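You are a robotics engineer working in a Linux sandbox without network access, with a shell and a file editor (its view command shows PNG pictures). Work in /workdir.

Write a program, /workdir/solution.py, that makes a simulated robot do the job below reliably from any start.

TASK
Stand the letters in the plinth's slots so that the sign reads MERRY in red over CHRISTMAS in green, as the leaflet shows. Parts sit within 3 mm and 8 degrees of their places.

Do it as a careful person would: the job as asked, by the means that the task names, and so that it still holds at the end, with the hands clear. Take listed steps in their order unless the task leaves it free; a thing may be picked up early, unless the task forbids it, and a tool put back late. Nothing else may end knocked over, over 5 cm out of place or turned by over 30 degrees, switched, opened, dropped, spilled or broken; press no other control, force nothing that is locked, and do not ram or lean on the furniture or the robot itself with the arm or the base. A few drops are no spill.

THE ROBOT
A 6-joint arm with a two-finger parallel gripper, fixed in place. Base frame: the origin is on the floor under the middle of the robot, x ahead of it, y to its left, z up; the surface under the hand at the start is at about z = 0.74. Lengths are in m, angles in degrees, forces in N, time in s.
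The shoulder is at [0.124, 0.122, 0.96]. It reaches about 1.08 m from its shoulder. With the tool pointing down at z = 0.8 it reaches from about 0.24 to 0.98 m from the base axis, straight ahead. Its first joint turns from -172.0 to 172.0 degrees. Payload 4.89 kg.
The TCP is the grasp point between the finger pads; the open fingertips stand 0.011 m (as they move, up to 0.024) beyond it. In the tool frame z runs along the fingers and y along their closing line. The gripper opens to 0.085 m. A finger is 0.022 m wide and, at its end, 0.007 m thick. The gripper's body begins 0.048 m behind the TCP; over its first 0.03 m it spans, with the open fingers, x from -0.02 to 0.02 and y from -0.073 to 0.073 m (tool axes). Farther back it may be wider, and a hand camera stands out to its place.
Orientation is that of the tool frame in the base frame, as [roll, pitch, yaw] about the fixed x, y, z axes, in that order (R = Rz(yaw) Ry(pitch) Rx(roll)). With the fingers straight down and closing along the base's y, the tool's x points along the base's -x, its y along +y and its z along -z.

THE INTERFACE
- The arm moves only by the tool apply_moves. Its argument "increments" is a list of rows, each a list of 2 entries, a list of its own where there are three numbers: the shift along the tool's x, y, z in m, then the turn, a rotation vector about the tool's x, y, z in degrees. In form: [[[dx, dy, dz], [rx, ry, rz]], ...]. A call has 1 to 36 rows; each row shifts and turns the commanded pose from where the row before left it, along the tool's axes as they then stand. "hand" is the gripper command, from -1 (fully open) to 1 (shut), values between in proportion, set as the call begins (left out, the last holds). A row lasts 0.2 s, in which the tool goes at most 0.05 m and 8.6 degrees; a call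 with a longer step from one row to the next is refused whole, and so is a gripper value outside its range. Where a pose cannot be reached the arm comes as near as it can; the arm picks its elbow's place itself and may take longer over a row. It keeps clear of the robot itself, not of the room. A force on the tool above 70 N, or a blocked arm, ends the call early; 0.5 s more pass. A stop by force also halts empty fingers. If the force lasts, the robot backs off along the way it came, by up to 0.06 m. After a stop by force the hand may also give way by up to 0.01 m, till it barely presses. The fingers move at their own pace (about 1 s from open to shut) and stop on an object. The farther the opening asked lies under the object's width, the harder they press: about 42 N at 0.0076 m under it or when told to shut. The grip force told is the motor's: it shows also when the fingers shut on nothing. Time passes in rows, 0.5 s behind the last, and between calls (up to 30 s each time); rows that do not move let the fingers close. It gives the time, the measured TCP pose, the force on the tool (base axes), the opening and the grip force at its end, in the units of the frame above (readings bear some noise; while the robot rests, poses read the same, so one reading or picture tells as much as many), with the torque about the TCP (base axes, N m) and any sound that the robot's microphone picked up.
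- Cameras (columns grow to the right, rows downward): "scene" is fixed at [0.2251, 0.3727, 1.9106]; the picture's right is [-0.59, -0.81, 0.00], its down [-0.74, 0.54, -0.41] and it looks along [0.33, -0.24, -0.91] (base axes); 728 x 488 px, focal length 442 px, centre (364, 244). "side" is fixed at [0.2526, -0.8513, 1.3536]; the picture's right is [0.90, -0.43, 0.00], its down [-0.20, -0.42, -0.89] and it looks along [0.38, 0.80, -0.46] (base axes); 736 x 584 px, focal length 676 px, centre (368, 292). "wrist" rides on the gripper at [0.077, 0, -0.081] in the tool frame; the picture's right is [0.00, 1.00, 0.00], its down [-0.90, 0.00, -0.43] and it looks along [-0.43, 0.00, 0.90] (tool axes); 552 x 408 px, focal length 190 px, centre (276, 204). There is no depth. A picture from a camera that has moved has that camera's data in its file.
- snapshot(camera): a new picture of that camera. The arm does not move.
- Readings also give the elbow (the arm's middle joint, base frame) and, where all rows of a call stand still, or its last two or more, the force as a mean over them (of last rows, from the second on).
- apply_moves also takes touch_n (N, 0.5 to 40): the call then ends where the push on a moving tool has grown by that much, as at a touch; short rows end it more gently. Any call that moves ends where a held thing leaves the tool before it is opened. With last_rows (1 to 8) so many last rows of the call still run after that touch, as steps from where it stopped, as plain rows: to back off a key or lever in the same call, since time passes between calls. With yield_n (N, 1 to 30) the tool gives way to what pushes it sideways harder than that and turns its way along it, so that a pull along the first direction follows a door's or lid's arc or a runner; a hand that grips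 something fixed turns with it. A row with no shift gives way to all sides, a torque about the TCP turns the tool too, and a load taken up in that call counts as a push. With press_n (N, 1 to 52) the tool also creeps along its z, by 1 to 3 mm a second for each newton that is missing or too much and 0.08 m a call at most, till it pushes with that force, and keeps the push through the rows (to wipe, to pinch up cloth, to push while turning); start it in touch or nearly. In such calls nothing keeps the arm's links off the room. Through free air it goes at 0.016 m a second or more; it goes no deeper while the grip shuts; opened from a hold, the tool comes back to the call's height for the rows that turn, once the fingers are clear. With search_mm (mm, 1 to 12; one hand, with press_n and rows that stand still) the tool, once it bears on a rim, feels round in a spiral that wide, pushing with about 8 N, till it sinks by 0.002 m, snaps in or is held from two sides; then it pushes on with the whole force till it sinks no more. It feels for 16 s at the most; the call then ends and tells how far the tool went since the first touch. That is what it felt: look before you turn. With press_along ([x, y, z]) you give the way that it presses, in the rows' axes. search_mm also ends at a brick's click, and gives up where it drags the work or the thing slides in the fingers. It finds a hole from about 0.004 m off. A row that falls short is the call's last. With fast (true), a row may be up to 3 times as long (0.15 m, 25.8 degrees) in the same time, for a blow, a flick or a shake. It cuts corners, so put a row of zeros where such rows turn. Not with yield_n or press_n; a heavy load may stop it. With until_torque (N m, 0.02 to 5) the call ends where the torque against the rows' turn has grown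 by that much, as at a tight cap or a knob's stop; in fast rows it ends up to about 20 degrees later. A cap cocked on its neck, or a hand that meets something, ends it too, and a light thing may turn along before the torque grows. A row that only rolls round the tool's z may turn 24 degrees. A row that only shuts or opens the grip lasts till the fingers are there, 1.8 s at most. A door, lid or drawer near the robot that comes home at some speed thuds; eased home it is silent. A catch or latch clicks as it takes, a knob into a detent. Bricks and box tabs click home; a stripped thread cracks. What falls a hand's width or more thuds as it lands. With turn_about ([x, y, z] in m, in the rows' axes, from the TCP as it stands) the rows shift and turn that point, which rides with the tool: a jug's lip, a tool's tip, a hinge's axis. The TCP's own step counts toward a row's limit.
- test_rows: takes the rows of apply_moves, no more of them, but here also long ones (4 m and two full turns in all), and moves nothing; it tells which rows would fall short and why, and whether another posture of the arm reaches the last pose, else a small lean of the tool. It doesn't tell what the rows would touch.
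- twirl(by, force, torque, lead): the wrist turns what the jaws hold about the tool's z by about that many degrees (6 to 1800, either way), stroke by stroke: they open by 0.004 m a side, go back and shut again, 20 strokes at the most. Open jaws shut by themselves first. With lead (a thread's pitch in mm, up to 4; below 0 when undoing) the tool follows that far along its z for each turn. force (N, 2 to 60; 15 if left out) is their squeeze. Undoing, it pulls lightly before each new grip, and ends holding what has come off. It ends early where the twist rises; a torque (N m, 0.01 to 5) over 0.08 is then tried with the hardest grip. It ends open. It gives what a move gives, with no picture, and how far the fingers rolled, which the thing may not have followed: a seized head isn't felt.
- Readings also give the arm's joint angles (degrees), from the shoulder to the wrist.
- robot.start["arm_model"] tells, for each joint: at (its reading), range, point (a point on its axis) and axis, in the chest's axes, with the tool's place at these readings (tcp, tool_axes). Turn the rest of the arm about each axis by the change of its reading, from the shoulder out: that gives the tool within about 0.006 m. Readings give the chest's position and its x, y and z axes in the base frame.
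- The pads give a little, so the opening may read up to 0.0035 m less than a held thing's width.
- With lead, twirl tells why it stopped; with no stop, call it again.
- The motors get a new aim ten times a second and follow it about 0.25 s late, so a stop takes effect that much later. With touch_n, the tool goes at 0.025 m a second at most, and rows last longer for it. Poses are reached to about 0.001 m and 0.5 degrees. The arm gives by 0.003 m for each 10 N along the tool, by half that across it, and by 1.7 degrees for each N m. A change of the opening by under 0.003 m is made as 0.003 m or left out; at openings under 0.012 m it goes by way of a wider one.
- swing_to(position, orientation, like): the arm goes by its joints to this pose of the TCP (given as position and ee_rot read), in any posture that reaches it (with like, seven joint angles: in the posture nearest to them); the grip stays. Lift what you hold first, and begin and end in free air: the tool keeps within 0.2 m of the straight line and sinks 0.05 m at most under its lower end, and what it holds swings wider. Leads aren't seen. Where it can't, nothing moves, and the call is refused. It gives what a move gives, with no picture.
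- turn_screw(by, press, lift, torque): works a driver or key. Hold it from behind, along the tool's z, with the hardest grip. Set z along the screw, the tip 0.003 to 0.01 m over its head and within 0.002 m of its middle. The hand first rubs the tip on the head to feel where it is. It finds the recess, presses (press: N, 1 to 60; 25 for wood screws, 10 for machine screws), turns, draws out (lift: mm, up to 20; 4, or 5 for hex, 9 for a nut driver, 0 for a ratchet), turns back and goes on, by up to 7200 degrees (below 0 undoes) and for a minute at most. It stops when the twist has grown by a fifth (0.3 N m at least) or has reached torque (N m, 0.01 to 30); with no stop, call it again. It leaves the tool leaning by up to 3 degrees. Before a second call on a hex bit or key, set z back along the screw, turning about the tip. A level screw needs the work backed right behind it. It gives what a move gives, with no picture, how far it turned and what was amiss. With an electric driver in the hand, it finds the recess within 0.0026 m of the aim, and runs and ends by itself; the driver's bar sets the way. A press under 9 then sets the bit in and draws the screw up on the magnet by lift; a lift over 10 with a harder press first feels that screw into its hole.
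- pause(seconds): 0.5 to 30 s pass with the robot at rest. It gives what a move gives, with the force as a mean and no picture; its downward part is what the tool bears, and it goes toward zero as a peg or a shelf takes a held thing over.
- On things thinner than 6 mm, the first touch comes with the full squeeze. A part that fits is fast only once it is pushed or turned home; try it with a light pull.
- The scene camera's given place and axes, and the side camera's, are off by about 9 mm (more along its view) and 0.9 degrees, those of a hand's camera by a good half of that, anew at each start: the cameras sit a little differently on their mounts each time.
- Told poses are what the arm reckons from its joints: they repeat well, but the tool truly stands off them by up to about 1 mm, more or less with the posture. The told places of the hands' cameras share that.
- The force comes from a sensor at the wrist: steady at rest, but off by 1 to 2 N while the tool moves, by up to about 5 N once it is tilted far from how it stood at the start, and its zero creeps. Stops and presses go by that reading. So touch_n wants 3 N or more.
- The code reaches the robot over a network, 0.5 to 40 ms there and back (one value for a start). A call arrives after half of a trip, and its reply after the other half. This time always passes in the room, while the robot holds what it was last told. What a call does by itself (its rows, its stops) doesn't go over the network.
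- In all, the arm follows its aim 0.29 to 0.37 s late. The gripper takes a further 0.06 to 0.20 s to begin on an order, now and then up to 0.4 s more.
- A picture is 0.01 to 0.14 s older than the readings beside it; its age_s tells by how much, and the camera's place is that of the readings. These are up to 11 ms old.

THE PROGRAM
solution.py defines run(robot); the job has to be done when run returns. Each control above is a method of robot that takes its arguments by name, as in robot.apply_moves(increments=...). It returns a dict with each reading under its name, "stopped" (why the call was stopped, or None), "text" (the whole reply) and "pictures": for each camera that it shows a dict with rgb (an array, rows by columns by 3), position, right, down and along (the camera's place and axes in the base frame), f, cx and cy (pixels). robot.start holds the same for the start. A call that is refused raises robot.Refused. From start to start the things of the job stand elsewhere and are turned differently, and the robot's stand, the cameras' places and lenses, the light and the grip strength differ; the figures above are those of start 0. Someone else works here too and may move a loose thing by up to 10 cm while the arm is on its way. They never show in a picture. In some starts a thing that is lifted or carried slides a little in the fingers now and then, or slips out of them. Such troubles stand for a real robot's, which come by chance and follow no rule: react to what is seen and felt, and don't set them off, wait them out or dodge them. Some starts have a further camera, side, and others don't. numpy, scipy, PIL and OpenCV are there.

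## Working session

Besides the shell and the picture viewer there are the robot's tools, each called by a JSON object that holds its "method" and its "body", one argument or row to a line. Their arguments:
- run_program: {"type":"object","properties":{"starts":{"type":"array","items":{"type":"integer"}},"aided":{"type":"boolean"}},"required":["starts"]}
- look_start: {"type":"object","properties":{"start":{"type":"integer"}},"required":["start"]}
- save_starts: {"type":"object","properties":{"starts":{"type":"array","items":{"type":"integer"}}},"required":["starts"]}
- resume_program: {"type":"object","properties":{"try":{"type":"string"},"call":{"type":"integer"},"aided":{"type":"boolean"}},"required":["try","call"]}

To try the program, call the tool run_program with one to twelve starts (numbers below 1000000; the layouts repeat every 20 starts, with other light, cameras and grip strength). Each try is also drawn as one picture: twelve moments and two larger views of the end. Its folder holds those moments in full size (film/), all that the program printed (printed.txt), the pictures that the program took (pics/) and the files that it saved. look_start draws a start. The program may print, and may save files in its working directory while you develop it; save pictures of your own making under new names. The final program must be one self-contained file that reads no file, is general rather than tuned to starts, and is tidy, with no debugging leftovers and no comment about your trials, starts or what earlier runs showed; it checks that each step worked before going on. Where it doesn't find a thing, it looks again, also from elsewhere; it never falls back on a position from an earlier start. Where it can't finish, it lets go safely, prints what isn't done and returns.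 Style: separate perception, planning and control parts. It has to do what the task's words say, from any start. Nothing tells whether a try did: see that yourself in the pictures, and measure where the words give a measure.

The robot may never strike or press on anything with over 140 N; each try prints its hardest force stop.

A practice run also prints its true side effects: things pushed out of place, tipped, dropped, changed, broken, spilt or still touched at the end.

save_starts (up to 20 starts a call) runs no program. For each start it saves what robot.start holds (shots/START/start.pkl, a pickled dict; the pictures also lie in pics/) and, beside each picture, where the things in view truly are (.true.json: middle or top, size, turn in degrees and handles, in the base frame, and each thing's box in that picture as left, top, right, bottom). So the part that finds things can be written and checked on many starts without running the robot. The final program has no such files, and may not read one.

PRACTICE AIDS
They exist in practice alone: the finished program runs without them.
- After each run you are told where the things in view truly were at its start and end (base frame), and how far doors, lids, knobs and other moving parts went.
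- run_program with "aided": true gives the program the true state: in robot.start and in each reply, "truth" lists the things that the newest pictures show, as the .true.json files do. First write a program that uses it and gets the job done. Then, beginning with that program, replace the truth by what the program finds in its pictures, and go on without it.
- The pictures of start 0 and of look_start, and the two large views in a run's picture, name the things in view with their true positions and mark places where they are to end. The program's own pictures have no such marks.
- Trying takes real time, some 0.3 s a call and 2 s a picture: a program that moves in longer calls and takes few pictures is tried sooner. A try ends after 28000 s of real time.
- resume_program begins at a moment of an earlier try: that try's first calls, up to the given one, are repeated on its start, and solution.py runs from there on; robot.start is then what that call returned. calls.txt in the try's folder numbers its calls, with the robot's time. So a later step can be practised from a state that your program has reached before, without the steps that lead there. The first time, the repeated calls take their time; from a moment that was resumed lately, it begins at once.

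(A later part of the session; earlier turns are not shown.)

View /workdir/viz/a.png

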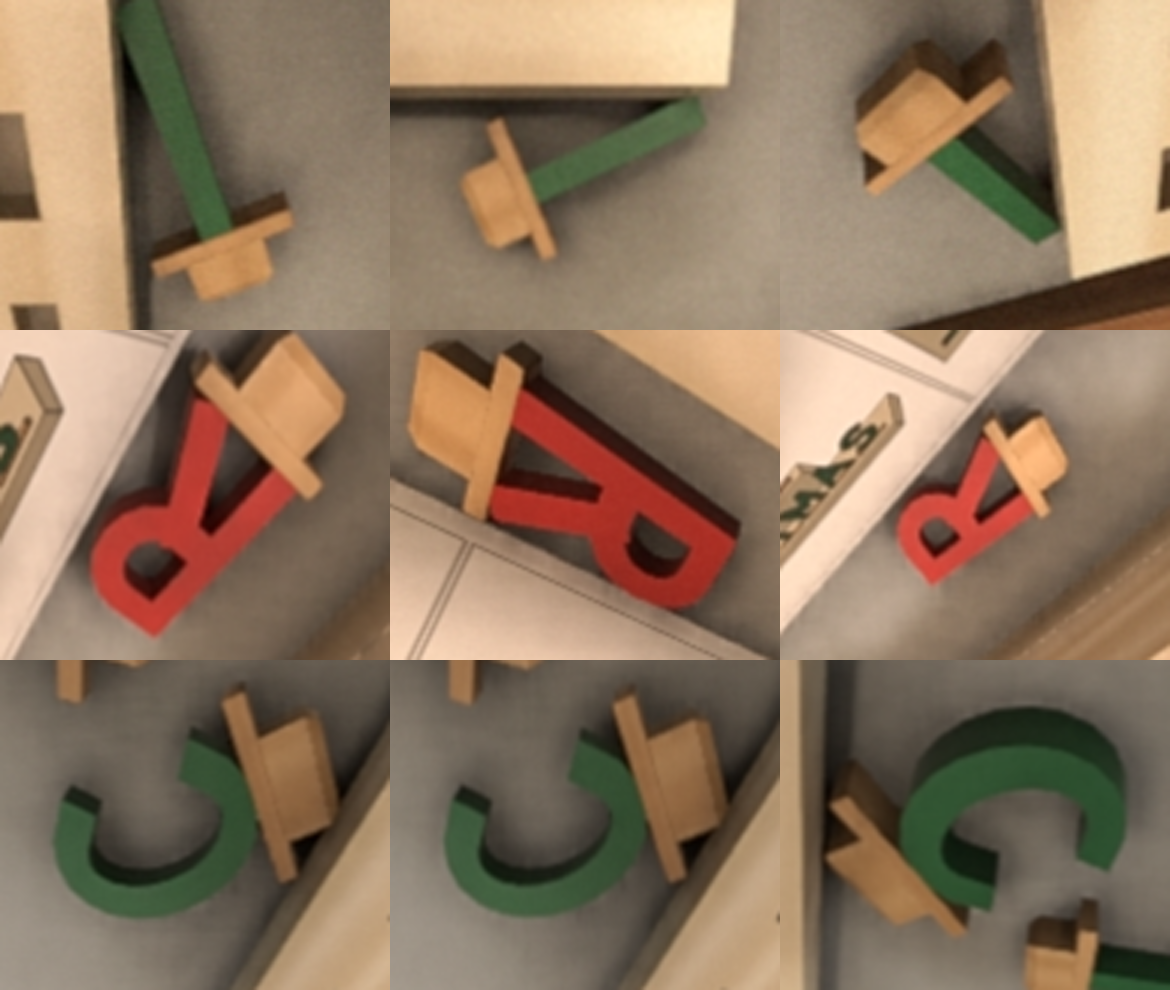

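```bash
cd /workdir && wc -l src/*.py && cat src/a_head.py src/b_parts.py
```

```text
   132 src/a_head.py
   274 src/b_parts.py
   308 src/c_view.py
   311 src/d1_letters.py
   279 src/d2_scene.py
   248 src/e_plan.py
   365 src/f_grasp.py
   113 src/g_arm.py
   104 src/h1_lookout.py
   152 src/h2_handler.py
    84 src/z_main.py
  2370 total
"""Stands the letters of a MERRY CHRISTMAS sign in the slots of its plinth.

The hand camera surveys the table and is calibrated on the plinth's slots. Each letter is found by
fitting its shape to the pictures, taken by its faces and pushed home, in the leaflet's order.
A letter that lies down or is awkward to reach is first stood up on a free spot.
"""

import itertools
from collections import Counter
from contextlib import suppress
from dataclasses import dataclass, replace
from functools import cached_property, lru_cache

import cv2
import numpy as np
from scipy import ndimage
from scipy.optimize import least_squares, linear_sum_assignment
from scipy.spatial import ConvexHull
from scipy.spatial.transform import Rotation

# ======================================================================================
# Geometry
# ======================================================================================

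MM = 0.001
UP = np.array([0.0, 0.0, 1.0])
TOOL_DOWN = np.diag([-1.0, 1.0, -1.0])


def dot(a, b):
    return (a * b).sum(-1)


def unit(v):
    return v / np.maximum(np.linalg.norm(v, axis=-1, keepdims=True), 1e-12)


def turn(axis, degrees):
    return Rotation.from_euler(axis, degrees, degrees=True).as_matrix()


def make_pose(position=(0, 0, 0), rotation=np.eye(3)):
    position, rotation = np.asarray(position, float), np.asarray(rotation, float)
    pose = np.zeros(np.broadcast_shapes(position.shape[:-1], rotation.shape[:-2]) + (4, 4))
    pose[..., :3, :3], pose[..., :3, 3], pose[..., 3, 3] = rotation, position, 1.0
    return pose


def twist_pose(twist):
    """The pose given by a shift and a rotation vector in radians."""
    return make_pose(twist[:3], Rotation.from_rotvec(twist[3:]).as_matrix())


def inverse(pose):
    return np.linalg.inv(pose)


def shifted(pose, shift):
    """The pose moved along the base axes."""
    return make_pose(shift) @ pose


def to_world(pose, points):
    return points @ np.swapaxes(pose[..., :3, :3], -1, -2) + (pose[:3, 3] if pose.ndim == 2 else pose[..., None, :3, 3])


def to_local(pose, points):
    return (points - pose[:3, 3]) @ pose[:3, :3]


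def angle_between(a, b):
    """The angle in degrees between the orientations of poses."""
    trace = (a[..., :3, :3] * b[..., :3, :3]).sum((-1, -2))
    return np.degrees(np.arccos(np.clip((trace - 1) / 2, -1, 1)))


def distance_between(a, b):
    return np.linalg.norm(a[..., :3, 3] - b[..., :3, 3], axis=-1)


def heading(pose):
    return np.degrees(np.arctan2(pose[1, 0], pose[0, 0]))


def grid(*axes):
    """All combinations of the values along the axes, one a row."""
    return np.stack(np.meshgrid(*axes, indexing="ij"), -1).reshape(-1, len(axes)).astype(float)


def steps(low, high, step):
    """Evenly spaced values from low to high, at most a step apart."""
    return np.linspace(low, high, int(np.ceil((high - low) / step - 1e-9)) + 1)


@dataclass
class Box:
    pose: np.ndarray
    half: np.ndarray

    @staticmethod
    def between(frame, low, high):
        low, high = np.array(low, float), np.array(high, float)
        return Box(frame @ make_pose((low + high) / 2), (high - low) / 2)

    @property
    def corners(self):
        return to_world(self.pose, grid(*[(-h, h) for h in self.half]))

    def distance(self, points):
        out = np.abs(to_local(self.pose, points)) - self.half
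        return np.linalg.norm(np.maximum(out, 0), axis=-1) + np.minimum(out.max(-1), 0)

    def _crossing(self, eye, rays):
        """How far along each ray it enters the box, and whether it meets the box at all."""
        origin, rays = to_local(self.pose, eye), rays @ self.pose[:3, :3] + 1e-12
        near, far = -np.inf, np.inf
        for k in range(3):
            a, b = (-self.half[k] - origin[k]) / rays[..., k], (self.half[k] - origin[k]) / rays[..., k]
            near, far = np.maximum(near, np.minimum(a, b)), np.minimum(far, np.maximum(a, b))
        return near, (near < far) & (far > 0)

    def hides(self, eye, points):
        """Whether the box lies between the eye and each point."""
        near, meets = self._crossing(eye, points - eye)
        return meets & (near < 1)

    def entry_height(self, eye, rays):
        """The height at which each ray meets the box, or -1."""
        near, meets = self._crossing(eye, rays)
        return np.where(meets, eye[2] + near * rays[..., 2], -1.0)


# ======================================================================================
# The shapes of the parts and of the hand
# ======================================================================================

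# A letter's frame: x along the reading direction, y from its front to its back, z up from the tenon's end.
LETTER_HEIGHT = 73 * MM
THICKNESS = 12 * MM
TENON = 14 * MM
BAR_TOP = 19 * MM
BAR_HALF = 20 * MM
TENON_HALF = 11 * MM
STROKE = 8 * MM
LETTER_MIDDLE = np.array([0.0, 0.0, 40 * MM])
ABOUT_FACE = make_pose(rotation=turn("z", 180))

# The sign's rows, each with its place in the plinth's frame: x to the back, z up from the table.
ROWS = (("red", "MERRY", 40 * MM, 82 * MM), ("green", "CHRISTMAS", -36 * MM, 26 * MM))
SPARES = (("red", "O"), ("green", "N"))
SLOT_PITCH = 46 * MM
SLOT_HALF = np.array([6.3 * MM, 11.2 * MM])
PLINTH_BLOCKS = (((-0.062, -0.215, 0.0), (0.062, 0.215, 0.026)), ((0.018, -0.123, 0.0), (0.062, 0.123, 0.082)))
HOLDER_HEIGHT = 20 * MM

# The leaflet's frame lies in the middle of its lower edge, with x to the back.
LEAFLET_HALF = 0.21
LEAFLET_HEIGHT = 0.265
LEAFLET_RUN = 0.15
LEAFLET_DEPTH = 0.193
TABLE_GUESS = 0.74


@dataclass(frozen=True)
class Slot:
    colour: str
    char: str
    middle: tuple

    def __str__(self):
        return f"{self.colour} {self.char}"

    def seat(self, plinth):
        """The pose of a letter that is home in this slot."""
        return plinth @ make_pose(np.array(self.middle) - TENON * UP, turn("z", -90))

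    def seats(self, plinth):
        """The poses in which the letter reads rightly in this slot."""
        return [self.seat(plinth)] + [self.seat(plinth) @ ABOUT_FACE] * (self.char in MIRROR_SAME)


SLOTS = [Slot(colour, char, (x, (len(word) // 2 - i) * SLOT_PITCH, z))
         for colour, word, x, z in ROWS for i, char in enumerate(word)]
INVENTORY = [(slot.colour, slot.char) for slot in SLOTS] + list(SPARES)
ALPHABETS = {colour: sorted({char for paint, char in INVENTORY if paint == colour}) for colour, *_ in ROWS}


def plinth_boxes(plinth):
    return [Box.between(plinth, low, high) for low, high in PLINTH_BLOCKS]


def leaflet_boxes(leaflet):
    lean = np.degrees(np.arctan2(LEAFLET_RUN, LEAFLET_HEIGHT))
    board = leaflet @ make_pose(rotation=turn("y", lean))
    return [Box.between(board, (0, -LEAFLET_HALF, 0), (0.004, LEAFLET_HALF, np.hypot(LEAFLET_RUN, LEAFLET_HEIGHT))),
            Box.between(leaflet, (0, -LEAFLET_HALF, 0), (LEAFLET_DEPTH, LEAFLET_HALF, 0.003))]


def arc(x, z, rx, rz, first, last):
    angles = np.radians(np.linspace(first, last, int(abs(last - first) / 10) + 2))
    return list(zip(x + rx * np.cos(angles), z + rz * np.sin(angles)))


# The centre lines of the strokes, in mm.
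STROKES = {
    "A": [[(-16.1, 17.4), (0.3, 72.5)], [(16.1, 17.4), (-0.3, 72.5)], [(-10, 35), (10, 35)]],
    "C": [arc(1.3, 46, 14.5, 23, 36, 324)],
    "E": [[(-10.8, 19), (-10.8, 73)], [(-11, 69), (16, 69)], [(-11, 46), (10.5, 46)], [(-11, 23), (16, 23)]],
    "H": [[(-12.3, 19), (-12.3, 73)], [(12.3, 19), (12.3, 73)], [(-12, 46), (12, 46)]],
    "I": [[(0, 19), (0, 73)]],
    "M": [[(-15, 19), (-15, 73)], [(15, 19), (15, 73)], [(-15, 71.5), (0.9, 33.2)], [(15, 71.5), (-0.9, 33.2)]],
    "N": [[(-12.3, 19), (-12.3, 73)], [(12.3, 19), (12.3, 73)], [(-12, 71), (12, 21)]],
    "O": [arc(0, 46, 14, 23, 0, 370)],
    "R": [[(-11.5, 19), (-11.5, 73)], [(-11.5, 69)] + arc(0, 57, 12, 12, 90, -90) + [(-11.5, 45)],
          [(1.5, 44.5), (13.7, 19)]],
    "S": [arc(0.3, 57.5, 12.2, 11.5, 15, 270) + arc(0, 34.5, 12.2, 11.5, 90, -160)[1:]],
    "T": [[(0, 19), (0, 70)], [(-17.5, 69), (17.5, 69)]],
    "Y": [[(0, 19), (0, 46)], [(0, 44.5), (-15.5, 72.5)], [(0, 44.5), (15.5, 72.5)]],
}
MIRROR_SAME = "AHIMOTY"


BASE_OUTLINE = np.array([(-TENON_HALF, 0), (TENON_HALF, 0), (TENON_HALF, TENON), (BAR_HALF, TENON), (BAR_HALF, BAR_TOP),
                         (-BAR_HALF, BAR_TOP), (-BAR_HALF, TENON), (-TENON_HALF, TENON)])


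def on_layers(flat, layers=(-THICKNESS / 2, THICKNESS / 2)):
    """Points (x, z) of a letter's plane, repeated at each of these y."""
    return np.vstack([np.insert(flat, 1, y, axis=1) for y in layers])


def along_outlines(outlines, step):
    """Evenly spaced points on closed outlines, with the direction at each."""
    points, along = [], []
    for outline in outlines:
        closed = np.vstack([outline, outline[:1]])
        run = np.r_[0, np.cumsum(np.linalg.norm(np.diff(closed, axis=0), axis=1))]
        at = np.arange(step / 2, run[-1], step)
        points.append(np.stack([np.interp(at, run, closed[:, k]) for k in (0, 1)], 1))
        along.append(unit(np.diff(closed, axis=0))[np.searchsorted(run, at) - 1])
    return np.vstack(points), np.vstack(along)


def prism_edges(outlines):
    """Points and directions along every edge of a prism that can show as its contour."""
    flat, along = along_outlines(outlines, 2.5 * MM)
    across = on_layers(np.vstack(outlines), (-3.5 * MM, 0.0, 3.5 * MM))
    return (np.vstack([on_layers(flat), across]),
            np.vstack([on_layers(along, (0.0, 0.0)), np.tile([0.0, 1.0, 0.0], (len(across), 1))]))


class Shape:
    """The outline of a letter, as distance fields and as points on its edges."""

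    CELL = 0.25 * MM
    ORIGIN = np.array([-32 * MM, -12 * MM])
    SIZE = (388, 257)

    def __init__(self, char):
        paint = self._draw(STROKES[char])
        wood = cv2.fillPoly(np.zeros_like(paint), [np.round(self._cells(BASE_OUTLINE)).astype(np.int32)], 1)
        self.paint_field, self.solid_field = self._field(paint), self._field(paint | wood)
        found, _ = cv2.findContours(paint, cv2.RETR_LIST, cv2.CHAIN_APPROX_NONE)
        self.outlines = [cv2.approxPolyDP(c, 1.1, True)[:, 0] * self.CELL + self.ORIGIN for c in found if len(c) > 40]
        self.paint_edges, self.wood_edges = prism_edges(self.outlines), prism_edges([BASE_OUTLINE])
        flat = grid(steps(-20 * MM, 20 * MM, 3 * MM), steps(BAR_TOP + MM, LETTER_HEIGHT - MM, 3 * MM))
        self.core = on_layers(flat[self.flat_distance(flat, self.paint_field) < 0], (-3 * MM, 3 * MM))

    def _cells(self, points):
        return (points - self.ORIGIN) / self.CELL

    def _draw(self, strokes):
        mask = np.zeros(self.SIZE, np.uint8)
        for stroke in strokes:
            line = np.array(stroke, float) * MM
            along = unit(np.diff(line, axis=0))
            side = unit(np.vstack([along[:1], along]) + np.vstack([along, along[-1:]]))[:, ::-1] * [1, -1]
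            left, right = line + side * (STROKE - self.CELL) / 2, line - side * (STROKE - self.CELL) / 2
            for i in range(len(line) - 1):
                quad = self._cells(np.array([left[i], left[i + 1], right[i + 1], right[i]]))
                cv2.fillPoly(mask, [np.round(quad * 16).astype(np.int32)], 1, shift=4)
        height = np.arange(self.SIZE[0]) * self.CELL + self.ORIGIN[1]
        mask[(height < BAR_TOP - 1e-6) | (height > LETTER_HEIGHT + 1e-6)] = 0
        return mask

    def _field(self, mask):
        return (ndimage.distance_transform_edt(mask == 0) - ndimage.distance_transform_edt(mask)) * self.CELL

    def flat_distance(self, points, field):
        """The distance of points (x, z) in the letter's plane from the outline; below zero inside."""
        cells = self._cells(points)
        inside = np.clip(np.round(cells), 0, [self.SIZE[1] - 1, self.SIZE[0] - 1]).astype(int)
        beyond = np.abs(cells - inside).max(-1)
        return field[inside[..., 1], inside[..., 0]] + beyond * (beyond > 0.5) * self.CELL

    def distance(self, points):
        flat = self.flat_distance(points[..., ::2], self.solid_field)
        off = np.abs(points[..., 1]) - THICKNESS / 2
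        return np.hypot(np.maximum(flat, 0), np.maximum(off, 0)) + np.minimum(np.maximum(flat, off), 0)

    @cached_property
    def skin(self):
        """Points that cover the whole letter, for tests of contact."""
        flat = np.vstack([BASE_OUTLINE, *self.outlines, along_outlines(self.outlines + [BASE_OUTLINE], 7 * MM)[0]])
        return on_layers(flat[np.unique(np.round(flat / (4 * MM)), axis=0, return_index=True)[1]])

    @cached_property
    def rests(self):
        """The orientations, but for a turn about the vertical, in which it stands, lies flat or lies on an edge."""
        flat = np.vstack([BASE_OUTLINE, *self.outlines])
        hull = ConvexHull(flat)
        rolls = [np.degrees(np.arctan2(normal[0], -normal[1])) for normal, (a, b) in zip(hull.equations, hull.simplices)
                 if np.linalg.norm(flat[a] - flat[b]) > 24 * MM]
        return [np.eye(3), turn("x", 90), turn("x", -90)] + [turn("y", roll) for roll in rolls]


@lru_cache(None)
def shape_of(char):
    return Shape(char)


@dataclass(eq=False)
class Letter:
    colour: str
    char: str
    pose: np.ndarray
    slot: Slot = None  # that it is home in
    views: tuple = ()  # that show it in this pose
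    staged: bool = False  # whether it has been put on a free spot

    def __str__(self):
        return f"{self.colour} {self.char}"

    @property
    def shape(self):
        return shape_of(self.char)

    @property
    def middle(self):
        return to_world(self.pose, LETTER_MIDDLE)

    @property
    def corners(self):
        return to_world(self.pose, grid((-BAR_HALF, BAR_HALF), (-THICKNESS / 2, THICKNESS / 2), (0, LETTER_HEIGHT)))

    @property
    def tilt(self):
        return np.degrees(np.arccos(np.clip(self.pose[2, 2], -1, 1)))

    def distance(self, points):
        return self.shape.distance(to_local(self.pose, points))

    def is_near(self, pose, shift, angle):
        return (np.linalg.norm(to_world(pose, LETTER_MIDDLE) - self.middle) < shift
                and angle_between(pose, self.pose) < angle)


class Hand:
    """The gripper at one opening, as balls in the tool frame."""

    PAD_HALF = 11 * MM
    PAD_LENGTH = 37.5 * MM
    MAX_OPENING = 85 * MM

    def __init__(self, opening):
        h = opening / MM / 2
        swing = np.arcsin((h - 5.6) / 57.5)
        knuckle = -78.1 + 57.5 * np.cos(swing)
        tip = knuckle + 44.9
        crank = np.radians(33.5) - swing
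        crank = (30.6 + 31.7 * np.cos(crank), -84 + 31.7 * np.sin(crank))
        outer = (h + 25, tip - 48.4)
        # Bars from one point (y, z) to another, with their radius and half their extent along x, in mm.
        bars = [((h + 3.5, tip - 3.5), (h + 3.5, tip - 35), 3.5, 11), ((h + 1, tip - 1), (h + 6, tip - 1), 1, 11),
                ((h + 10, tip - 9.5), (h + 10, tip - 38), 3.5, 8), ((h + 7.6, knuckle), outer, 6.5, 14),
                ((13.2, -78), (h + 7.6, knuckle), 6.5, 19.5), (outer, crank, 6.5, 16.5), ((30.6, -84), crank, 8, 8),
                ((0, -62), (27, -80), 14, 15)]
        balls = [(0, 0, z, 40) for z in (-125, -160, -200)] + [(81, 0, -98, 22), (55, 0, -115, 14), (-41, 0, -100, 25)]
        self.prisms = []
        for (a, b, radius, half), side in itertools.product(bars, (-1, 1)):
            pitch = max(1.7 * radius, 5.0)
            line = np.linspace(a, b, int(np.ceil(np.linalg.norm(np.subtract(a, b)) / pitch)) + 1)
            across = steps(radius - half, half - radius, pitch if radius > 1 else 2 * half)
            balls += [(x, side * y, z, radius) for y, z in line for x in across]
            ring = radius * np.exp(2j * np.pi * np.arange(8) / 8) * 1.2
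            self.prisms.append(np.array([(x, side * (y + r.real), z + r.imag)
                                         for y, z in (a, b) for r in ring for x in (-half, half)]) * MM)
        self.prisms.append(grid((-20, 20), (-25, 25), (-48, -85)) * MM)
        balls = np.array(balls, float) * MM
        self.centres, self.radii = balls[:, :3], balls[:, 3]
        self.is_pad = (np.abs(balls[:, 1]) - self.radii < opening / 2 + 0.1 * MM) & (balls[:, 2] > (tip - 38) * MM)
        self.tip = tip * MM

    def lowest(self, pose):
        return (to_world(pose, self.centres)[..., 2] - self.radii).min(-1)


@lru_cache(None)
def _hand_at(millimetres):
    return Hand(millimetres * MM)


def hand_at(opening):
    return _hand_at(int(round(np.clip(opening, 0, Hand.MAX_OPENING) / MM)))
```

```bash
cd /workdir && cat src/f_grasp.py
```

```text
# ======================================================================================
# Planning: grasps and transfers
# ======================================================================================

# Pairs of opposite edges by which a letter can be pinched, in mm: the x and z of the middle between them,
# their distance and their length.
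BAR_PINCH = (0, 16.5, 40, 5)
END_PINCH = (0, 36.5, 73, 16)
PINCHES = {
    "E": [(0.6, 69, 30.8, 8)],
    "H": [(0, 48, 32.6, 50)],
    "I": [(0, 48, 8, 50)],
    "M": [(0, 48, 38, 50)],
    "R": [(0.2, 57, 31.5, 8)],
    "T": [(0, 42, 8, 40), (0, 69, 35, 8)],
    "Y": [(0, 31, 8, 22)],
}


@dataclass
class Grasp:
    pose: np.ndarray  # of the tool, in the letter's frame
    width: float
    by_faces: bool
    cost: float


def covered(surface, rotation, fingertip):
    """Those points of a surface that lie under the pad, as offsets across it and back from its tip."""
    under = ((surface - fingertip) @ rotation)[:, ::2] * [1, -1]
    return under[(np.abs(under[:, 0]) < Hand.PAD_HALF - 0.5 * MM) & (under[:, 1] > 0.5 * MM) & (under[:, 1] < Hand.PAD_LENGTH)]


def tool_pose(rotation, fingertip, width):
    return make_pose(fingertip - hand_at(width).tip * rotation[:, 2], rotation)


def face_grasps(shape):
    flat = grid(steps(-20 * MM, 20 * MM, 2 * MM), steps(0, LETTER_HEIGHT, 2 * MM))
    face = on_layers(flat[shape.flat_distance(flat, shape.solid_field) < -0.5 * MM], (0.0,))
    for lean in range(-135, 136, 15):
        rotation = turn("y", lean) @ TOOL_DOWN
        for tip in grid(steps(-0.018, 0.018, 0.006), [0], steps(0.017, 0.059, 0.007)):
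            under = covered(face, rotation, tip)
            if len(under) >= 16:
                spread = np.linalg.norm(under - under.mean(0), axis=1).mean()
                off_middle = np.linalg.norm(under.mean(0) - [0, 0.018])
                cost = 120 * max(0.011 - spread, 0) + max(1 - len(under) / 60, 0) + 30 * off_middle
                yield Grasp(tool_pose(rotation, tip, THICKNESS), THICKNESS, True, cost + 12 * abs(tip[2] - 0.038))


def edge_grasps(char):
    for pinch in [BAR_PINCH] + PINCHES.get(char, []) + [END_PINCH] * (char != "Y"):
        x, z, width, length = np.array(pinch) * MM
        frame = make_pose((x, 0, z), turn("y", 90 * (pinch is END_PINCH)))
        edge = grid([0], steps(-5.5 * MM, 5.5 * MM, MM), steps((MM - length) / 2, (length - MM) / 2, MM))
        stations = steps(-length / 2 + 0.012, length / 2 - 0.012, 0.013) if length > 0.03 else [0.0]
        for lean in range(-180, 180, 15):
            rotation = turn("x", lean) @ turn("z", 90) @ TOOL_DOWN
            # The fingertip's leading corner goes just short of the far face, or else well beyond the edge.
            across, ahead = rotation[:, 0], rotation[:, 2]
            through = np.sign(ahead[1] + 1e-9)
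            corner = Hand.PAD_HALF * across * np.sign(across[1] * through) * (abs(across[1]) > 0.01)
            tips = [np.array([0, 3.8 * MM * through, along]) - corner for along in np.arange(-12, 13, 3) * MM]
            tips += [0.012 * ahead, 0.006 * ahead]
            for station, options in itertools.product(stations, (tips[:-2], tips[-2:-1], tips[-1:])):
                tip = max(options, key=lambda t: len(covered(edge, rotation, t + station * UP))) + station * UP
                area = len(covered(edge, rotation, tip))
                if area >= 22:
                    cost = 1 + (pinch is END_PINCH) + 0.8 * max(1 - area / 100, 0) + 0.3 * (width < 0.01)
                    yield Grasp(frame @ tool_pose(rotation, tip, width), width, False, cost)


@lru_cache(None)
def grasps_of(char):
    """The ways to grip the letter in which only the pads touch it, each with the camera on either side."""
    shape, grasps = shape_of(char), []
    for grasp in [*face_grasps(shape), *edge_grasps(char)]:
        hand = hand_at(grasp.width + 2 * MM)
        for pose in (grasp.pose, grasp.pose @ ABOUT_FACE):
            gaps = shape.distance(to_world(pose, hand.centres)) - hand.radii
            if (gaps > np.where(hand.is_pad, 0, 1.5 * MM)).all():
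                grasps.append(replace(grasp, pose=pose))
    return grasps


@dataclass
class Access:
    """How the open hand gets to a grasp, or away from it."""
    tool: np.ndarray
    outside: np.ndarray
    opening: float
    cost: float

    def moved_to(self, tool):
        return replace(self, tool=tool, outside=tool @ inverse(self.tool) @ self.outside)


@dataclass
class Transfer:
    letter: Letter
    grasp: Grasp
    take: Access
    pull: np.ndarray  # the shift that frees the gripped letter before it is lifted
    leave: Access
    slot: Slot = None

    @property
    def goal(self):
        """The pose in which the letter is to be left."""
        return self.leave.tool @ inverse(self.grasp.pose)


LIFT = 0.03
NO_PULL = np.zeros(3)
PULLS = [turn("yz", (-climb, way)) @ [length, 0, 0] for length, climb, way in grid((0.015, 0.03), (50, 10), range(0, 360, 30))]


def lifting(pose, pull):
    """The poses along a pull and the lift after it."""
    share = steps(0, 1, 0.2)[:, None]
    return shifted(pose, np.vstack([share * pull, pull + share * LIFT * UP]))


class TransferPlanner:
    """Chooses how to grip a letter and where to put it, so that the hand keeps a margin from the given things."""

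    def __init__(self, planner, things, margin):
        self.planner, self.scene, self.kinematics = planner, planner.scene, planner.kinematics
        self.things, self.margin = things, margin
        self.letters = [thing for thing in things if isinstance(thing, Letter)]

    def _clearance(self, tools, opening):
        return self.planner.clearance(tools, opening, things=self.things)

    def _strain(self, tools):
        """A cost for tool poses that lean or are near the joints' limits; infinite if they can't be held."""
        slack = np.minimum(self.kinematics.slack(tools), self.kinematics.slack(shifted(tools, LIFT * UP)))
        lean = np.degrees(np.arccos(np.clip(-tools[:, 2, 2], -1, 1)))
        return np.where((slack > 2) & (lean < 76), (lean / 45) ** 2 + lean / 45 + np.maximum(1 - slack / 15, 0), np.inf)

    def access(self, letter, tool, width):
        """The best way for the hand into or out of a grasp on a letter at rest, or None."""
        underside = max(to_world(letter.pose, letter.shape.skin)[:, 2].min(), self.scene.table)
        gripping = self._clearance(tool, width)
        if gripping < self.margin or hand_at(width).lowest(tool) < underside + 1.2 * MM:
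            return None
        best = None
        for spare, extra in ((0.018, 0.0), (0.011, 0.2), (0.028, 0.3), (0.007, 0.5)):
            opening = min(width + spare, Hand.MAX_OPENING)
            for back in (unit(UP - tool[:3, 2]), -tool[:3, 2], UP):
                if best is not None and best.cost < extra + 0.2:
                    return best
                way = shifted(tool, steps(0, 0.144, 0.006)[:, None] * back)
                own = self.planner.clearance(way, opening, things=[letter])
                out = (own > 0.01) & (hand_at(opening).lowest(way) > self.scene.table + 0.085)
                out &= self.planner.clearance(way, 0.0, things=[letter]) > 0.008
                way = way[:out.argmax() + 1 if out.any() else None]
                if own.min() > min(0.3 * spare, 4 * MM) and self.kinematics.reaches(way, 2.0).all():
                    gap = min(self._clearance(way, opening).min(), gripping)
                    cost = extra + 3 * max(1 - gap / 0.012, 0) ** 2
                    if gap >= self.margin and (best is None or cost < best.cost):
                        best = Access(tool, way[-1], opening, cost)
        return best

    def _snags(self, way, shape, things):
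        """Whether a letter that goes this way gets deeper into the things than it is at first."""
        gaps = gaps_to(things, to_world(way, shape.skin), 0.0, 0.01)
        depth = np.maximum(min(max(gaps[0].min(), 0) - MM, self.margin) - gaps, 0).sum(1)
        return depth.max() > depth[0] + 0.5 * MM

    def _pulls(self, pose, shape):
        """The pulls after which a letter at this pose can be lifted; one that stands can only go straight up."""
        if not self._snags(lifting(pose, NO_PULL), shape, self.letters):
            return [NO_PULL]
        things = self.letters + self.scene.blockers
        free = [pull for pull in PULLS if pose[2, 2] < 0.99 and not self._snags(lifting(pose, pull), shape, things)]
        return sorted(free, key=lambda pull: -gaps_to(things, to_world(lifting(pose, pull), shape.skin), 0.0, 4 * MM).sum())[:5]

    def _hand_passes(self, pose, pull, grasp):
        tools = lifting(pose, pull) @ grasp.pose
        return self.kinematics.reaches(tools, 2.0).all() and self._clearance(tools, grasp.width).min() >= self.margin

    def leave(self, letter, grasp, goal):
        """The way out of the grasp once the letter has been lowered to the goal, or None."""
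        if self._snags(lifting(goal, NO_PULL), letter.shape, self.letters) or not self._hand_passes(goal, NO_PULL, grasp):
            return None
        return self.access(replace(letter, pose=goal), goal @ grasp.pose, grasp.width)

    def _best(self, letter, gripped, goals, grasps, slot=None):
        """The cheapest transfer to one of the goals (pose, cost) of a letter that has this pose once gripped."""
        poses, widths = np.array([grasp.pose for grasp in grasps]), np.array([grasp.width for grasp in grasps])
        costs = np.array([grasp.cost for grasp in grasps]) + self._strain(gripped @ poses)
        for failed in self.scene.failed_grasps:
            tools = gripped @ poses
            costs += 3 * np.exp(-(distance_between(tools, failed) / 0.015) ** 2 - (angle_between(tools, failed) / 25) ** 2)
        for width in np.unique(widths):
            same = np.flatnonzero((widths == width) & np.isfinite(costs))
            costs[same[self._clearance(gripped @ poses[same], width) < self.margin]] = np.inf
        usable, pulls = np.flatnonzero(np.isfinite(costs)), self._pulls(gripped, letter.shape)
        if not (len(usable) and pulls and goals):
            return None
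        # The camera sees most when it is on the side where the row is still empty.
        totals = np.array([costs[usable] + self._strain(goal @ poses[usable]) + cost
                           + 0.4 * (slot is not None) * ((goal @ poses[usable])[:, 1, 0] > 0) for goal, cost in goals])
        takes, best, least, tries = {}, None, np.inf, 0
        for j, i in zip(*np.unravel_index(np.argsort(totals, axis=None), totals.shape)):
            grasp, goal = grasps[usable[i]], goals[j][0]
            if totals[j, i] >= least - 0.15 or tries > 400:
                break
            if i not in takes:
                pull = next((pull for pull in pulls if self._hand_passes(gripped, pull, grasp)), None)
                takes[i] = pull is not None and self.access(letter, gripped @ grasp.pose, grasp.width), pull
            take, pull = takes[i]
            if take and totals[j, i] + take.cost < least - 0.15:
                tries += 1
                leave = self.leave(letter, grasp, goal)
                if leave and totals[j, i] + take.cost + 0.5 * leave.cost < least:
                    best = Transfer(letter, grasp, take, pull, leave, slot)
                    least = totals[j, i] + take.cost + 0.5 * leave.cost
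        return best

    def into_slot(self, letter, slot):
        seat = slot.seat(self.scene.plinth)
        if gaps_to(self.letters, to_world(seat, letter.shape.skin), 0.0, 0.01).min() < 2 * MM:
            return None
        goals = [(pose, 0.0) for pose in slot.seats(self.scene.plinth)]
        grasps = [grasp for grasp in grasps_of(letter.char) if grasp.by_faces and grasp.cost < 1.6]
        return self._best(letter, letter.pose, goals, grasps, slot)

    def free_spots(self, count=3):
        """Places on the bare table, within easy reach, that have most room around them."""
        spots = grid(steps(0.34, 0.62, 0.02), steps(-0.45, 0.7, 0.02), [self.scene.table])
        spots = spots[self.scene.clutter.room(spots) > 0.06]
        room = gaps_to(self.things, spots + 0.02 * UP, 0.0, 0.12)
        reach = np.linalg.norm((spots - self.kinematics.base)[:, :2], axis=1)
        worth = room - 0.3 * np.maximum(np.abs(reach - 0.47) - 0.08, 0) - 0.04 * np.abs(spots[:, 1] - self.scene.plinth[1, 3])
        chosen = []
        while len(chosen) < count and (room > 0.06).any():
            chosen.append(spots[np.where(room > 0.06, worth, -1).argmax()])
            room = room * (np.linalg.norm(spots - chosen[-1], axis=1) > 0.1)
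        return chosen

    def table_goals(self, letter, rests):
        """Poses on free spots, with costs that favour those in which the hand can next lean toward the letter's top."""
        goals = []
        for (k, spot), rest, yaw in itertools.product(enumerate(self.free_spots()), rests, range(0, 360, 30)):
            rotation = turn("z", yaw) @ rest
            place = spot - rotation @ LETTER_MIDDLE * [1, 1, 0] - (letter.shape.skin @ rotation[2]).min() * UP
            goal = make_pose(place, rotation)
            leaning = twist_pose(np.r_[spot + 0.04 * UP, np.cross(UP, rotation[:, 2]) * np.pi / 4])
            slack = self.kinematics.slack(leaning @ make_pose(rotation=turn("z", [[0], [180]]) @ TOOL_DOWN)).max()
            cost = 0.3 * k + 4 * max(1 - slack / 25, 0) + 1 - rotation[2, 2]
            goals.append((goal, cost + 0.1 * angle_between(letter.pose, goal) / 90))
        return goals

    def stand_up(self, letter):
        return self._best(letter, letter.pose, self.table_goals(letter, letter.shape.rests[:1]), grasps_of(letter.char))

    def lay_down(self, letter):
        rests = [rest for rest in letter.shape.rests[1:] if rest[2, 2] > -0.5]
        return self._best(letter, letter.pose, self.table_goals(letter, rests), grasps_of(letter.char))

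    def coax_out(self, letter):
        """A transfer in which the pads meet the faces askew, and turn the loose letter as they close."""
        if letter.staged or abs(letter.pose[2, 1]) > 0.3 or letter.corners[:, 2].min() > self.scene.table + 3 * MM:
            return None
        grasps = [grasp for grasp in grasps_of(letter.char) if grasp.by_faces]
        goals = self.table_goals(letter, [rest for rest in letter.shape.rests if rest[2, 2] > -0.5 and not rest[2, 1] ** 2 > 0.5])
        pivot, along = letter.middle + 0.01 * UP, unit(np.cross(letter.pose[:3, 1], UP))
        for twist, tilt in sorted(grid((-24, -12, 0, 12, 24), (-14, -7, 0, 7, 14)), key=lambda a: np.hypot(a[0], 2 * a[1]))[1:]:
            skew = twist_pose(np.r_[0, 0, 0, np.radians(twist * UP + tilt * along)])
            transfer = self._best(letter, make_pose(pivot) @ skew @ make_pose(-pivot) @ letter.pose, goals, grasps)
            if transfer:
                return transfer
        return None

    def set_down(self, letter, grasp):
        """Where on a free spot the held letter can be left, and the way out from there; or None."""
        goals = self.table_goals(letter, letter.shape.rests)
        costs = self._strain(np.reshape([goal for goal, _ in goals], (-1, 4, 4)) @ grasp.pose) + [cost for _, cost in goals]
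        order = np.argsort(costs)[:np.isfinite(costs).sum()]
        return next(filter(None, (self.leave(letter, grasp, goals[k][0]) for k in order)), None)


class Strategy:
    """Decides which letter to move next, and where to."""

    MARGINS = (3 * MM, 0.5 * MM)

    def __init__(self, planner):
        self.planner, self.scene = planner, planner.scene

    def without(self, letters, margin=MARGINS[0]):
        """A planner for the scene as it would be without these letters or other things."""
        things = [thing for thing in self.scene.things if all(thing is not letter for letter in letters)]
        return TransferPlanner(self.planner, things, margin)

    def candidates(self, slot):
        """The loose letters that belong in the slot."""
        return [letter for letter in self.scene.letters
                if letter.slot is None and (letter.colour, letter.char) == (slot.colour, slot.char)]

    def choose(self, slot):
        """Of the letters that belong in the slot, the one that is easiest to put there."""
        def trouble(letter):
            transfer = self.without([letter]).into_slot(letter, slot)
            return transfer.take.cost if transfer else 4

        letters = self.candidates(slot)
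        return min(letters, key=trouble) if len(letters) > 1 else next(iter(letters), None)

    def _step(self, letter, slot, absent, margin):
        """The transfer that brings the letter nearest to its slot, or just out of the way if there is no slot."""
        planner = self.without([letter, *absent], margin)
        direct = slot and planner.into_slot(letter, slot)
        if direct or (letter.staged and letter.tilt < 5):
            return direct or None
        return planner.stand_up(letter) or (None if letter.staged and 60 < letter.tilt < 125 else planner.lay_down(letter))

    def _make_way(self, letter, slot, margin, spared, seated_too):
        """A transfer of one of the fewest neighbours that have to go before the letter can be moved, or None."""
        places = [letter.middle] + ([slot.seat(self.scene.plinth)[:3, 3]] if slot else [])
        apart = {other: np.linalg.norm(other.middle - places, axis=1).min() for other in self.scene.others(letter)
                 if (seated_too or not other.slot) and (other.colour, other.char) not in SPARES and other not in spared}
        near = sorted((other for other in apart if apart[other] < 0.17), key=lambda other: (bool(other.slot), apart[other]))
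        if len(spared) > 1 or not near or not self._step(letter, slot, near, margin):
            return None
        for other in near[::-1]:
            fewer = [kept for kept in near if kept is not other]
            near = fewer if fewer and self._step(letter, slot, fewer, margin) else near
        return next(filter(None, (self.next_transfer(other, None, (*spared, letter)) for other in near)), None)

    def _options(self, letter, slot, spared):
        for margin in self.MARGINS:
            yield self._step(letter, slot, [], margin)
            yield self._make_way(letter, slot, margin, spared, False)
            yield self.without([letter], margin).coax_out(letter)
        yield self._make_way(letter, slot, self.MARGINS[-1], spared, True)
        yield self._step(letter, slot, [], -3 * MM)
        yield self.without([letter], -3 * MM).coax_out(letter)
        yield self._step(letter, slot, [self.scene.clutter], 0.0)

    def next_transfer(self, letter, slot, spared=()):
        """The safest transfer of the letter or, if others are in the way, of one of them; None if there is no way."""
        return next(filter(None, self._options(letter, slot, spared)), None)

    def would_be_shut_in(self):
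        """The loose letters that are much harder to take once the letters before them stand in the plinth."""
        placed, gone, found = [], [], []
        for slot in self.scene.empty_slots:
            letter = next((letter for letter in self.candidates(slot) if letter not in gone), None)
            if letter is None:
                continue
            gone.append(letter)
            if not letter.staged and gaps_to(placed, letter.middle, 0.0, 0.2) < 0.17:
                free = self.without(gone)
                crowded = TransferPlanner(self.planner, free.things + placed, free.margin)
                now, later = (planner.stand_up(letter) or planner.lay_down(letter) for planner in (free, crowded))
                if now and (later is None or later.take.cost + later.grasp.cost > now.take.cost + now.grasp.cost + 1.2):
                    found.append(letter)
            placed.append(replace(letter, pose=slot.seat(self.scene.plinth)))
        return found
```

```bash
cd /workdir && cat src/h2_handler.py src/z_main.py
```

```text
class Handler:
    """Takes, carries and leaves letters, and checks each step."""

    def __init__(self, arm, observer, strategy):
        self.arm, self.observer, self.strategy, self.scene = arm, observer, strategy, observer.scene
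        self.letter = None  # that the hand holds
        self.grasp = None
        self.unloaded = 0.0  # the upward force that the wrist felt before it took the letter

    def carry_out(self, transfer):
        self._take(transfer)
        leave = transfer.leave.moved_to(transfer.goal @ self.grasp.pose)
        if transfer.slot is None:
            self._put_down(leave)
        else:
            self._insert(transfer.slot, leave)

    def let_go(self):
        """Puts down what the hand still holds: on a free spot or, failing that, right below."""
        for margin in Strategy.MARGINS:
            leave = self.letter and self.strategy.without([], margin).set_down(self.letter, self.grasp)
            if leave:
                with suppress(Mishap):
                    self._put_down(leave)
        if self.letter:
            self.arm.follow([shifted(self.arm.aim, -0.3 * UP)], step=0.004, touch_n=5)
            self.arm.set_opening(self.grasp.width + 0.015)
            self.arm.rise(0.1)
            self.letter = None

    def _check_hold(self):
        if self.arm.opening < self.grasp.width - 4 * MM:
            letter, self.letter, place = self.letter, None, self.arm.pose[:3, 3]
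            self.arm.rise(0.08)
            raise Mishap(f"the {letter} slipped out of the fingers", place)

    def _carry(self, goal, **options):
        try:
            self.arm.go(goal, to_world(inverse(self.grasp.pose), self.letter.shape.skin), **options)
        finally:
            self._check_hold()

    def _take(self, transfer):
        arm, letter, access, planned = self.arm, transfer.letter, transfer.take, transfer.letter.pose
        arm.prepare(access.opening)
        arm.go(access.outside)
        if not self.observer.recheck(letter, arm.look()):
            self.scene.letters.remove(letter)
            raise Mishap(f"the {letter} is not as it was seen", letter.middle)
        access = access.moved_to(letter.pose @ inverse(planned) @ access.tool)
        arm.follow([access.outside, access.tool], step=0.01, touch_n=5)
        if distance_between(arm.pose, access.tool) < 2.5 * MM:
            # The pads centre the letter between them; along them it is gripped where the tool has really come to.
            off = inverse(access.tool) @ arm.pose
            roll = Rotation.from_matrix(off[:3, :3]).as_rotvec()[1]
            grasp = replace(transfer.grasp, pose=transfer.grasp.pose @ twist_pose([off[0, 3], 0, off[2, 3], 0, roll, 0]))
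            self.unloaded = arm.upward_force
            arm.set_opening(0.0)
            if -4 * MM < arm.opening - grasp.width < 3 * MM:
                self.scene.letters.remove(letter)
                self.letter, self.grasp, letter.slot = letter, grasp, None
                if self._lift(transfer.pull):
                    return
                self.letter = None
                self.scene.letters.append(letter)
        self.scene.failed_grasps.append(access.tool)
        arm.set_opening(access.opening)
        arm.follow([access.outside], step=0.01)
        raise Mishap(f"the {letter} could not be picked up", letter.middle)

    def _lift(self, pull=NO_PULL):
        """Frees and lifts the gripped letter; False, with the letter back down, if it sticks in something."""
        arm, start = self.arm, self.arm.aim
        if pull.any() and not arm.follow([shifted(start, pull)], step=0.003, touch_n=6):
            arm.relax()
        for force, wiggle in ((5, 0), (7, 0), (7, 3), (7, -6)):
            if wiggle:
                tenon = make_pose(to_world(inverse(self.grasp.pose), TENON / 2 * UP))
                arm.follow([arm.aim @ tenon @ make_pose(rotation=turn("y", wiggle)) @ inverse(tenon)])
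            height = start[2, 3] + pull[2] + LIFT
            lifted = arm.follow([shifted(arm.aim, (height - arm.aim[2, 3]) * UP)], step=0.005, touch_n=force)
            self._check_hold()
            if lifted and self.unloaded - arm.upward_force < 4.5:
                return True
            if lifted:
                break
            arm.relax()
        arm.follow([shifted(start, pull), start], step=0.005, touch_n=25)
        return False

    def _release(self, leave):
        """Opens the fingers and backs away. The letter is then part of the scene again."""
        arm, letter = self.arm, self.letter
        off = arm.aim[:3, 3] - leave.tool[:3, 3]
        self.letter, letter.pose, letter.views = None, shifted(leave.tool @ inverse(self.grasp.pose), off * [1, 1, 0]), ()
        self.scene.letters.append(letter)
        arm.set_opening(leave.opening)
        arm.follow([shifted(leave.outside, off)], step=0.012)
        return letter

    def _carry_over(self, tool, height):
        """Carries the letter to above the tool pose: by that height or as near to it as the arm reaches."""
        column = shifted(tool, steps(LIFT, height, 0.01)[:, None] * UP)
        self._carry(column[max(np.append(self.arm.planner.kinematics.reaches(column, 5.0), False).argmin() - 1, 0)])

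    def _put_down(self, leave):
        self._carry_over(leave.tool, 0.06)
        if self.arm.follow([shifted(leave.tool, 0.012 * UP)], step=0.004, touch_n=5):
            self.arm.follow([shifted(leave.tool, -0.012 * UP)], step=0.002, touch_n=5)
        self._check_hold()
        self._release(leave).staged = True

    def _aim_anew(self, leave):
        """Checks in a new picture that the plinth has stayed in place, and follows the finer pose that this gives."""
        plinth = self.scene.plinth
        if not self.observer.follow_plinth([self.arm.look()]) or distance_between(plinth, self.scene.plinth) > 5 * MM:
            raise Mishap("the plinth is not where it was", plinth[:3, 3])
        return leave.moved_to(self.scene.plinth @ inverse(plinth) @ leave.tool)

    def _push_home(self, tool, search_mm):
        """Lowers the hand toward the tool pose, feeling for the slot if the letter lands on the rim; whether it went in."""
        arm = self.arm
        arm.follow([shifted(tool, (arm.aim[2, 3] - tool[2, 3]) * UP), shifted(tool, -7 * MM * UP)], step=0.002, touch_n=12)
        self._check_hold()
        landed = arm.pose[2, 3]
        entered = landed - tool[2, 3] < TENON - 4 * MM
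        if not entered:
            arm.press_down(12, search_mm=search_mm)
            entered = landed - arm.pose[2, 3] > 4 * MM
        if entered and arm.pose[2, 3] - tool[2, 3] > 2 * MM:
            arm.press_down(18, yield_n=2)
            arm.relax()
        self._check_hold()
        return entered

    def _insert(self, slot, leave):
        """Stands the letter in the slot. It counts as home if it was felt to bottom out; else it has to be looked at."""
        arm = self.arm
        self._carry_over(leave.tool, 0.085)
        leave = self._aim_anew(leave)
        self._carry(shifted(leave.tool, LIFT * UP), step=0.01, touch_n=10)
        leave = self._aim_anew(leave)
        for search_mm in (4, 8):
            if self._push_home(leave.tool, search_mm) or not self._lift():
                home = abs(arm.pose[2, 3] - leave.tool[2, 3]) < 2 * MM
                letter = self._release(leave)
                if home:
                    letter.slot, letter.pose = slot, slot.seat(self.scene.plinth)
                return
        raise Mishap(f"the {self.letter} did not go into its slot", arm.pose[:3, 3])


# ======================================================================================
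# The job
# ======================================================================================


class Job:
    ROUNDS = 3
    STEPS = 14

    def __init__(self, robot):
        self.scene = Scene()
        planner, observer = Planner(Kinematics(robot.start), self.scene), Observer(self.scene)
        self.arm = Arm(robot, planner)
        self.strategy = Strategy(planner)
        self.lookout = Lookout(self.arm, observer)
        self.handler = Handler(self.arm, observer, self.strategy)

    def build_sign(self):
        self.lookout.survey(self.lookout.get_bearings())
        for letter in self.strategy.would_be_shut_in():
            self._advance(letter, None)
        for _ in range(self.ROUNDS):
            for slot in SLOTS:
                self._fill(slot)
            self.lookout.check_sign()
            if not self.scene.empty_slots:
                return

    def _fill(self, slot):
        surveyed = False
        for _ in range(self.STEPS):
            if slot not in self.scene.empty_slots:
                return
            letter = self.strategy.choose(slot)
            if letter is not None:
                self._advance(letter, slot)
            elif surveyed:
                return
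            else:
                self.lookout.survey()
                surveyed = True

    def _advance(self, letter, slot):
        """Makes one transfer that brings the letter nearer to its slot, and looks again if it fails."""
        try:
            name = str(letter)
            if letter in self.scene.letters and not letter.views:
                self.lookout.inspect(letter)
            if letter not in self.scene.letters or letter.slot or str(letter) != name:
                return
            transfer = self.strategy.next_transfer(letter, slot)
            if transfer is None:
                raise Mishap(f"no way was found to take the {letter}", letter.middle)
            if transfer.letter is letter or transfer.letter.views:
                self.handler.carry_out(transfer)
            else:
                self.lookout.inspect(transfer.letter)
        except Mishap as mishap:
            print(f"Trying again: {mishap}.")
            self.handler.let_go()
            if mishap.place is not None:
                self.lookout.search(mishap.place)

    def withdraw(self):
        """Leaves the hand empty and clear of everything."""
        self.handler.let_go()
        self.arm.rise(0.1)
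        with suppress(Mishap):
            self.arm.go(self.lookout.post(self.scene.front_lane - 0.05, 0.1))


def run(robot):
    job = Job(robot)
    try:
        job.build_sign()
    except (Mishap, robot.Refused) as error:
        print(f"Stopped: {error}.")
    job.withdraw()
    if job.scene.empty_slots:
        print("Not in place:", ", ".join(str(slot) for slot in job.scene.empty_slots))
    else:
        print("The sign reads MERRY CHRISTMAS.")
```

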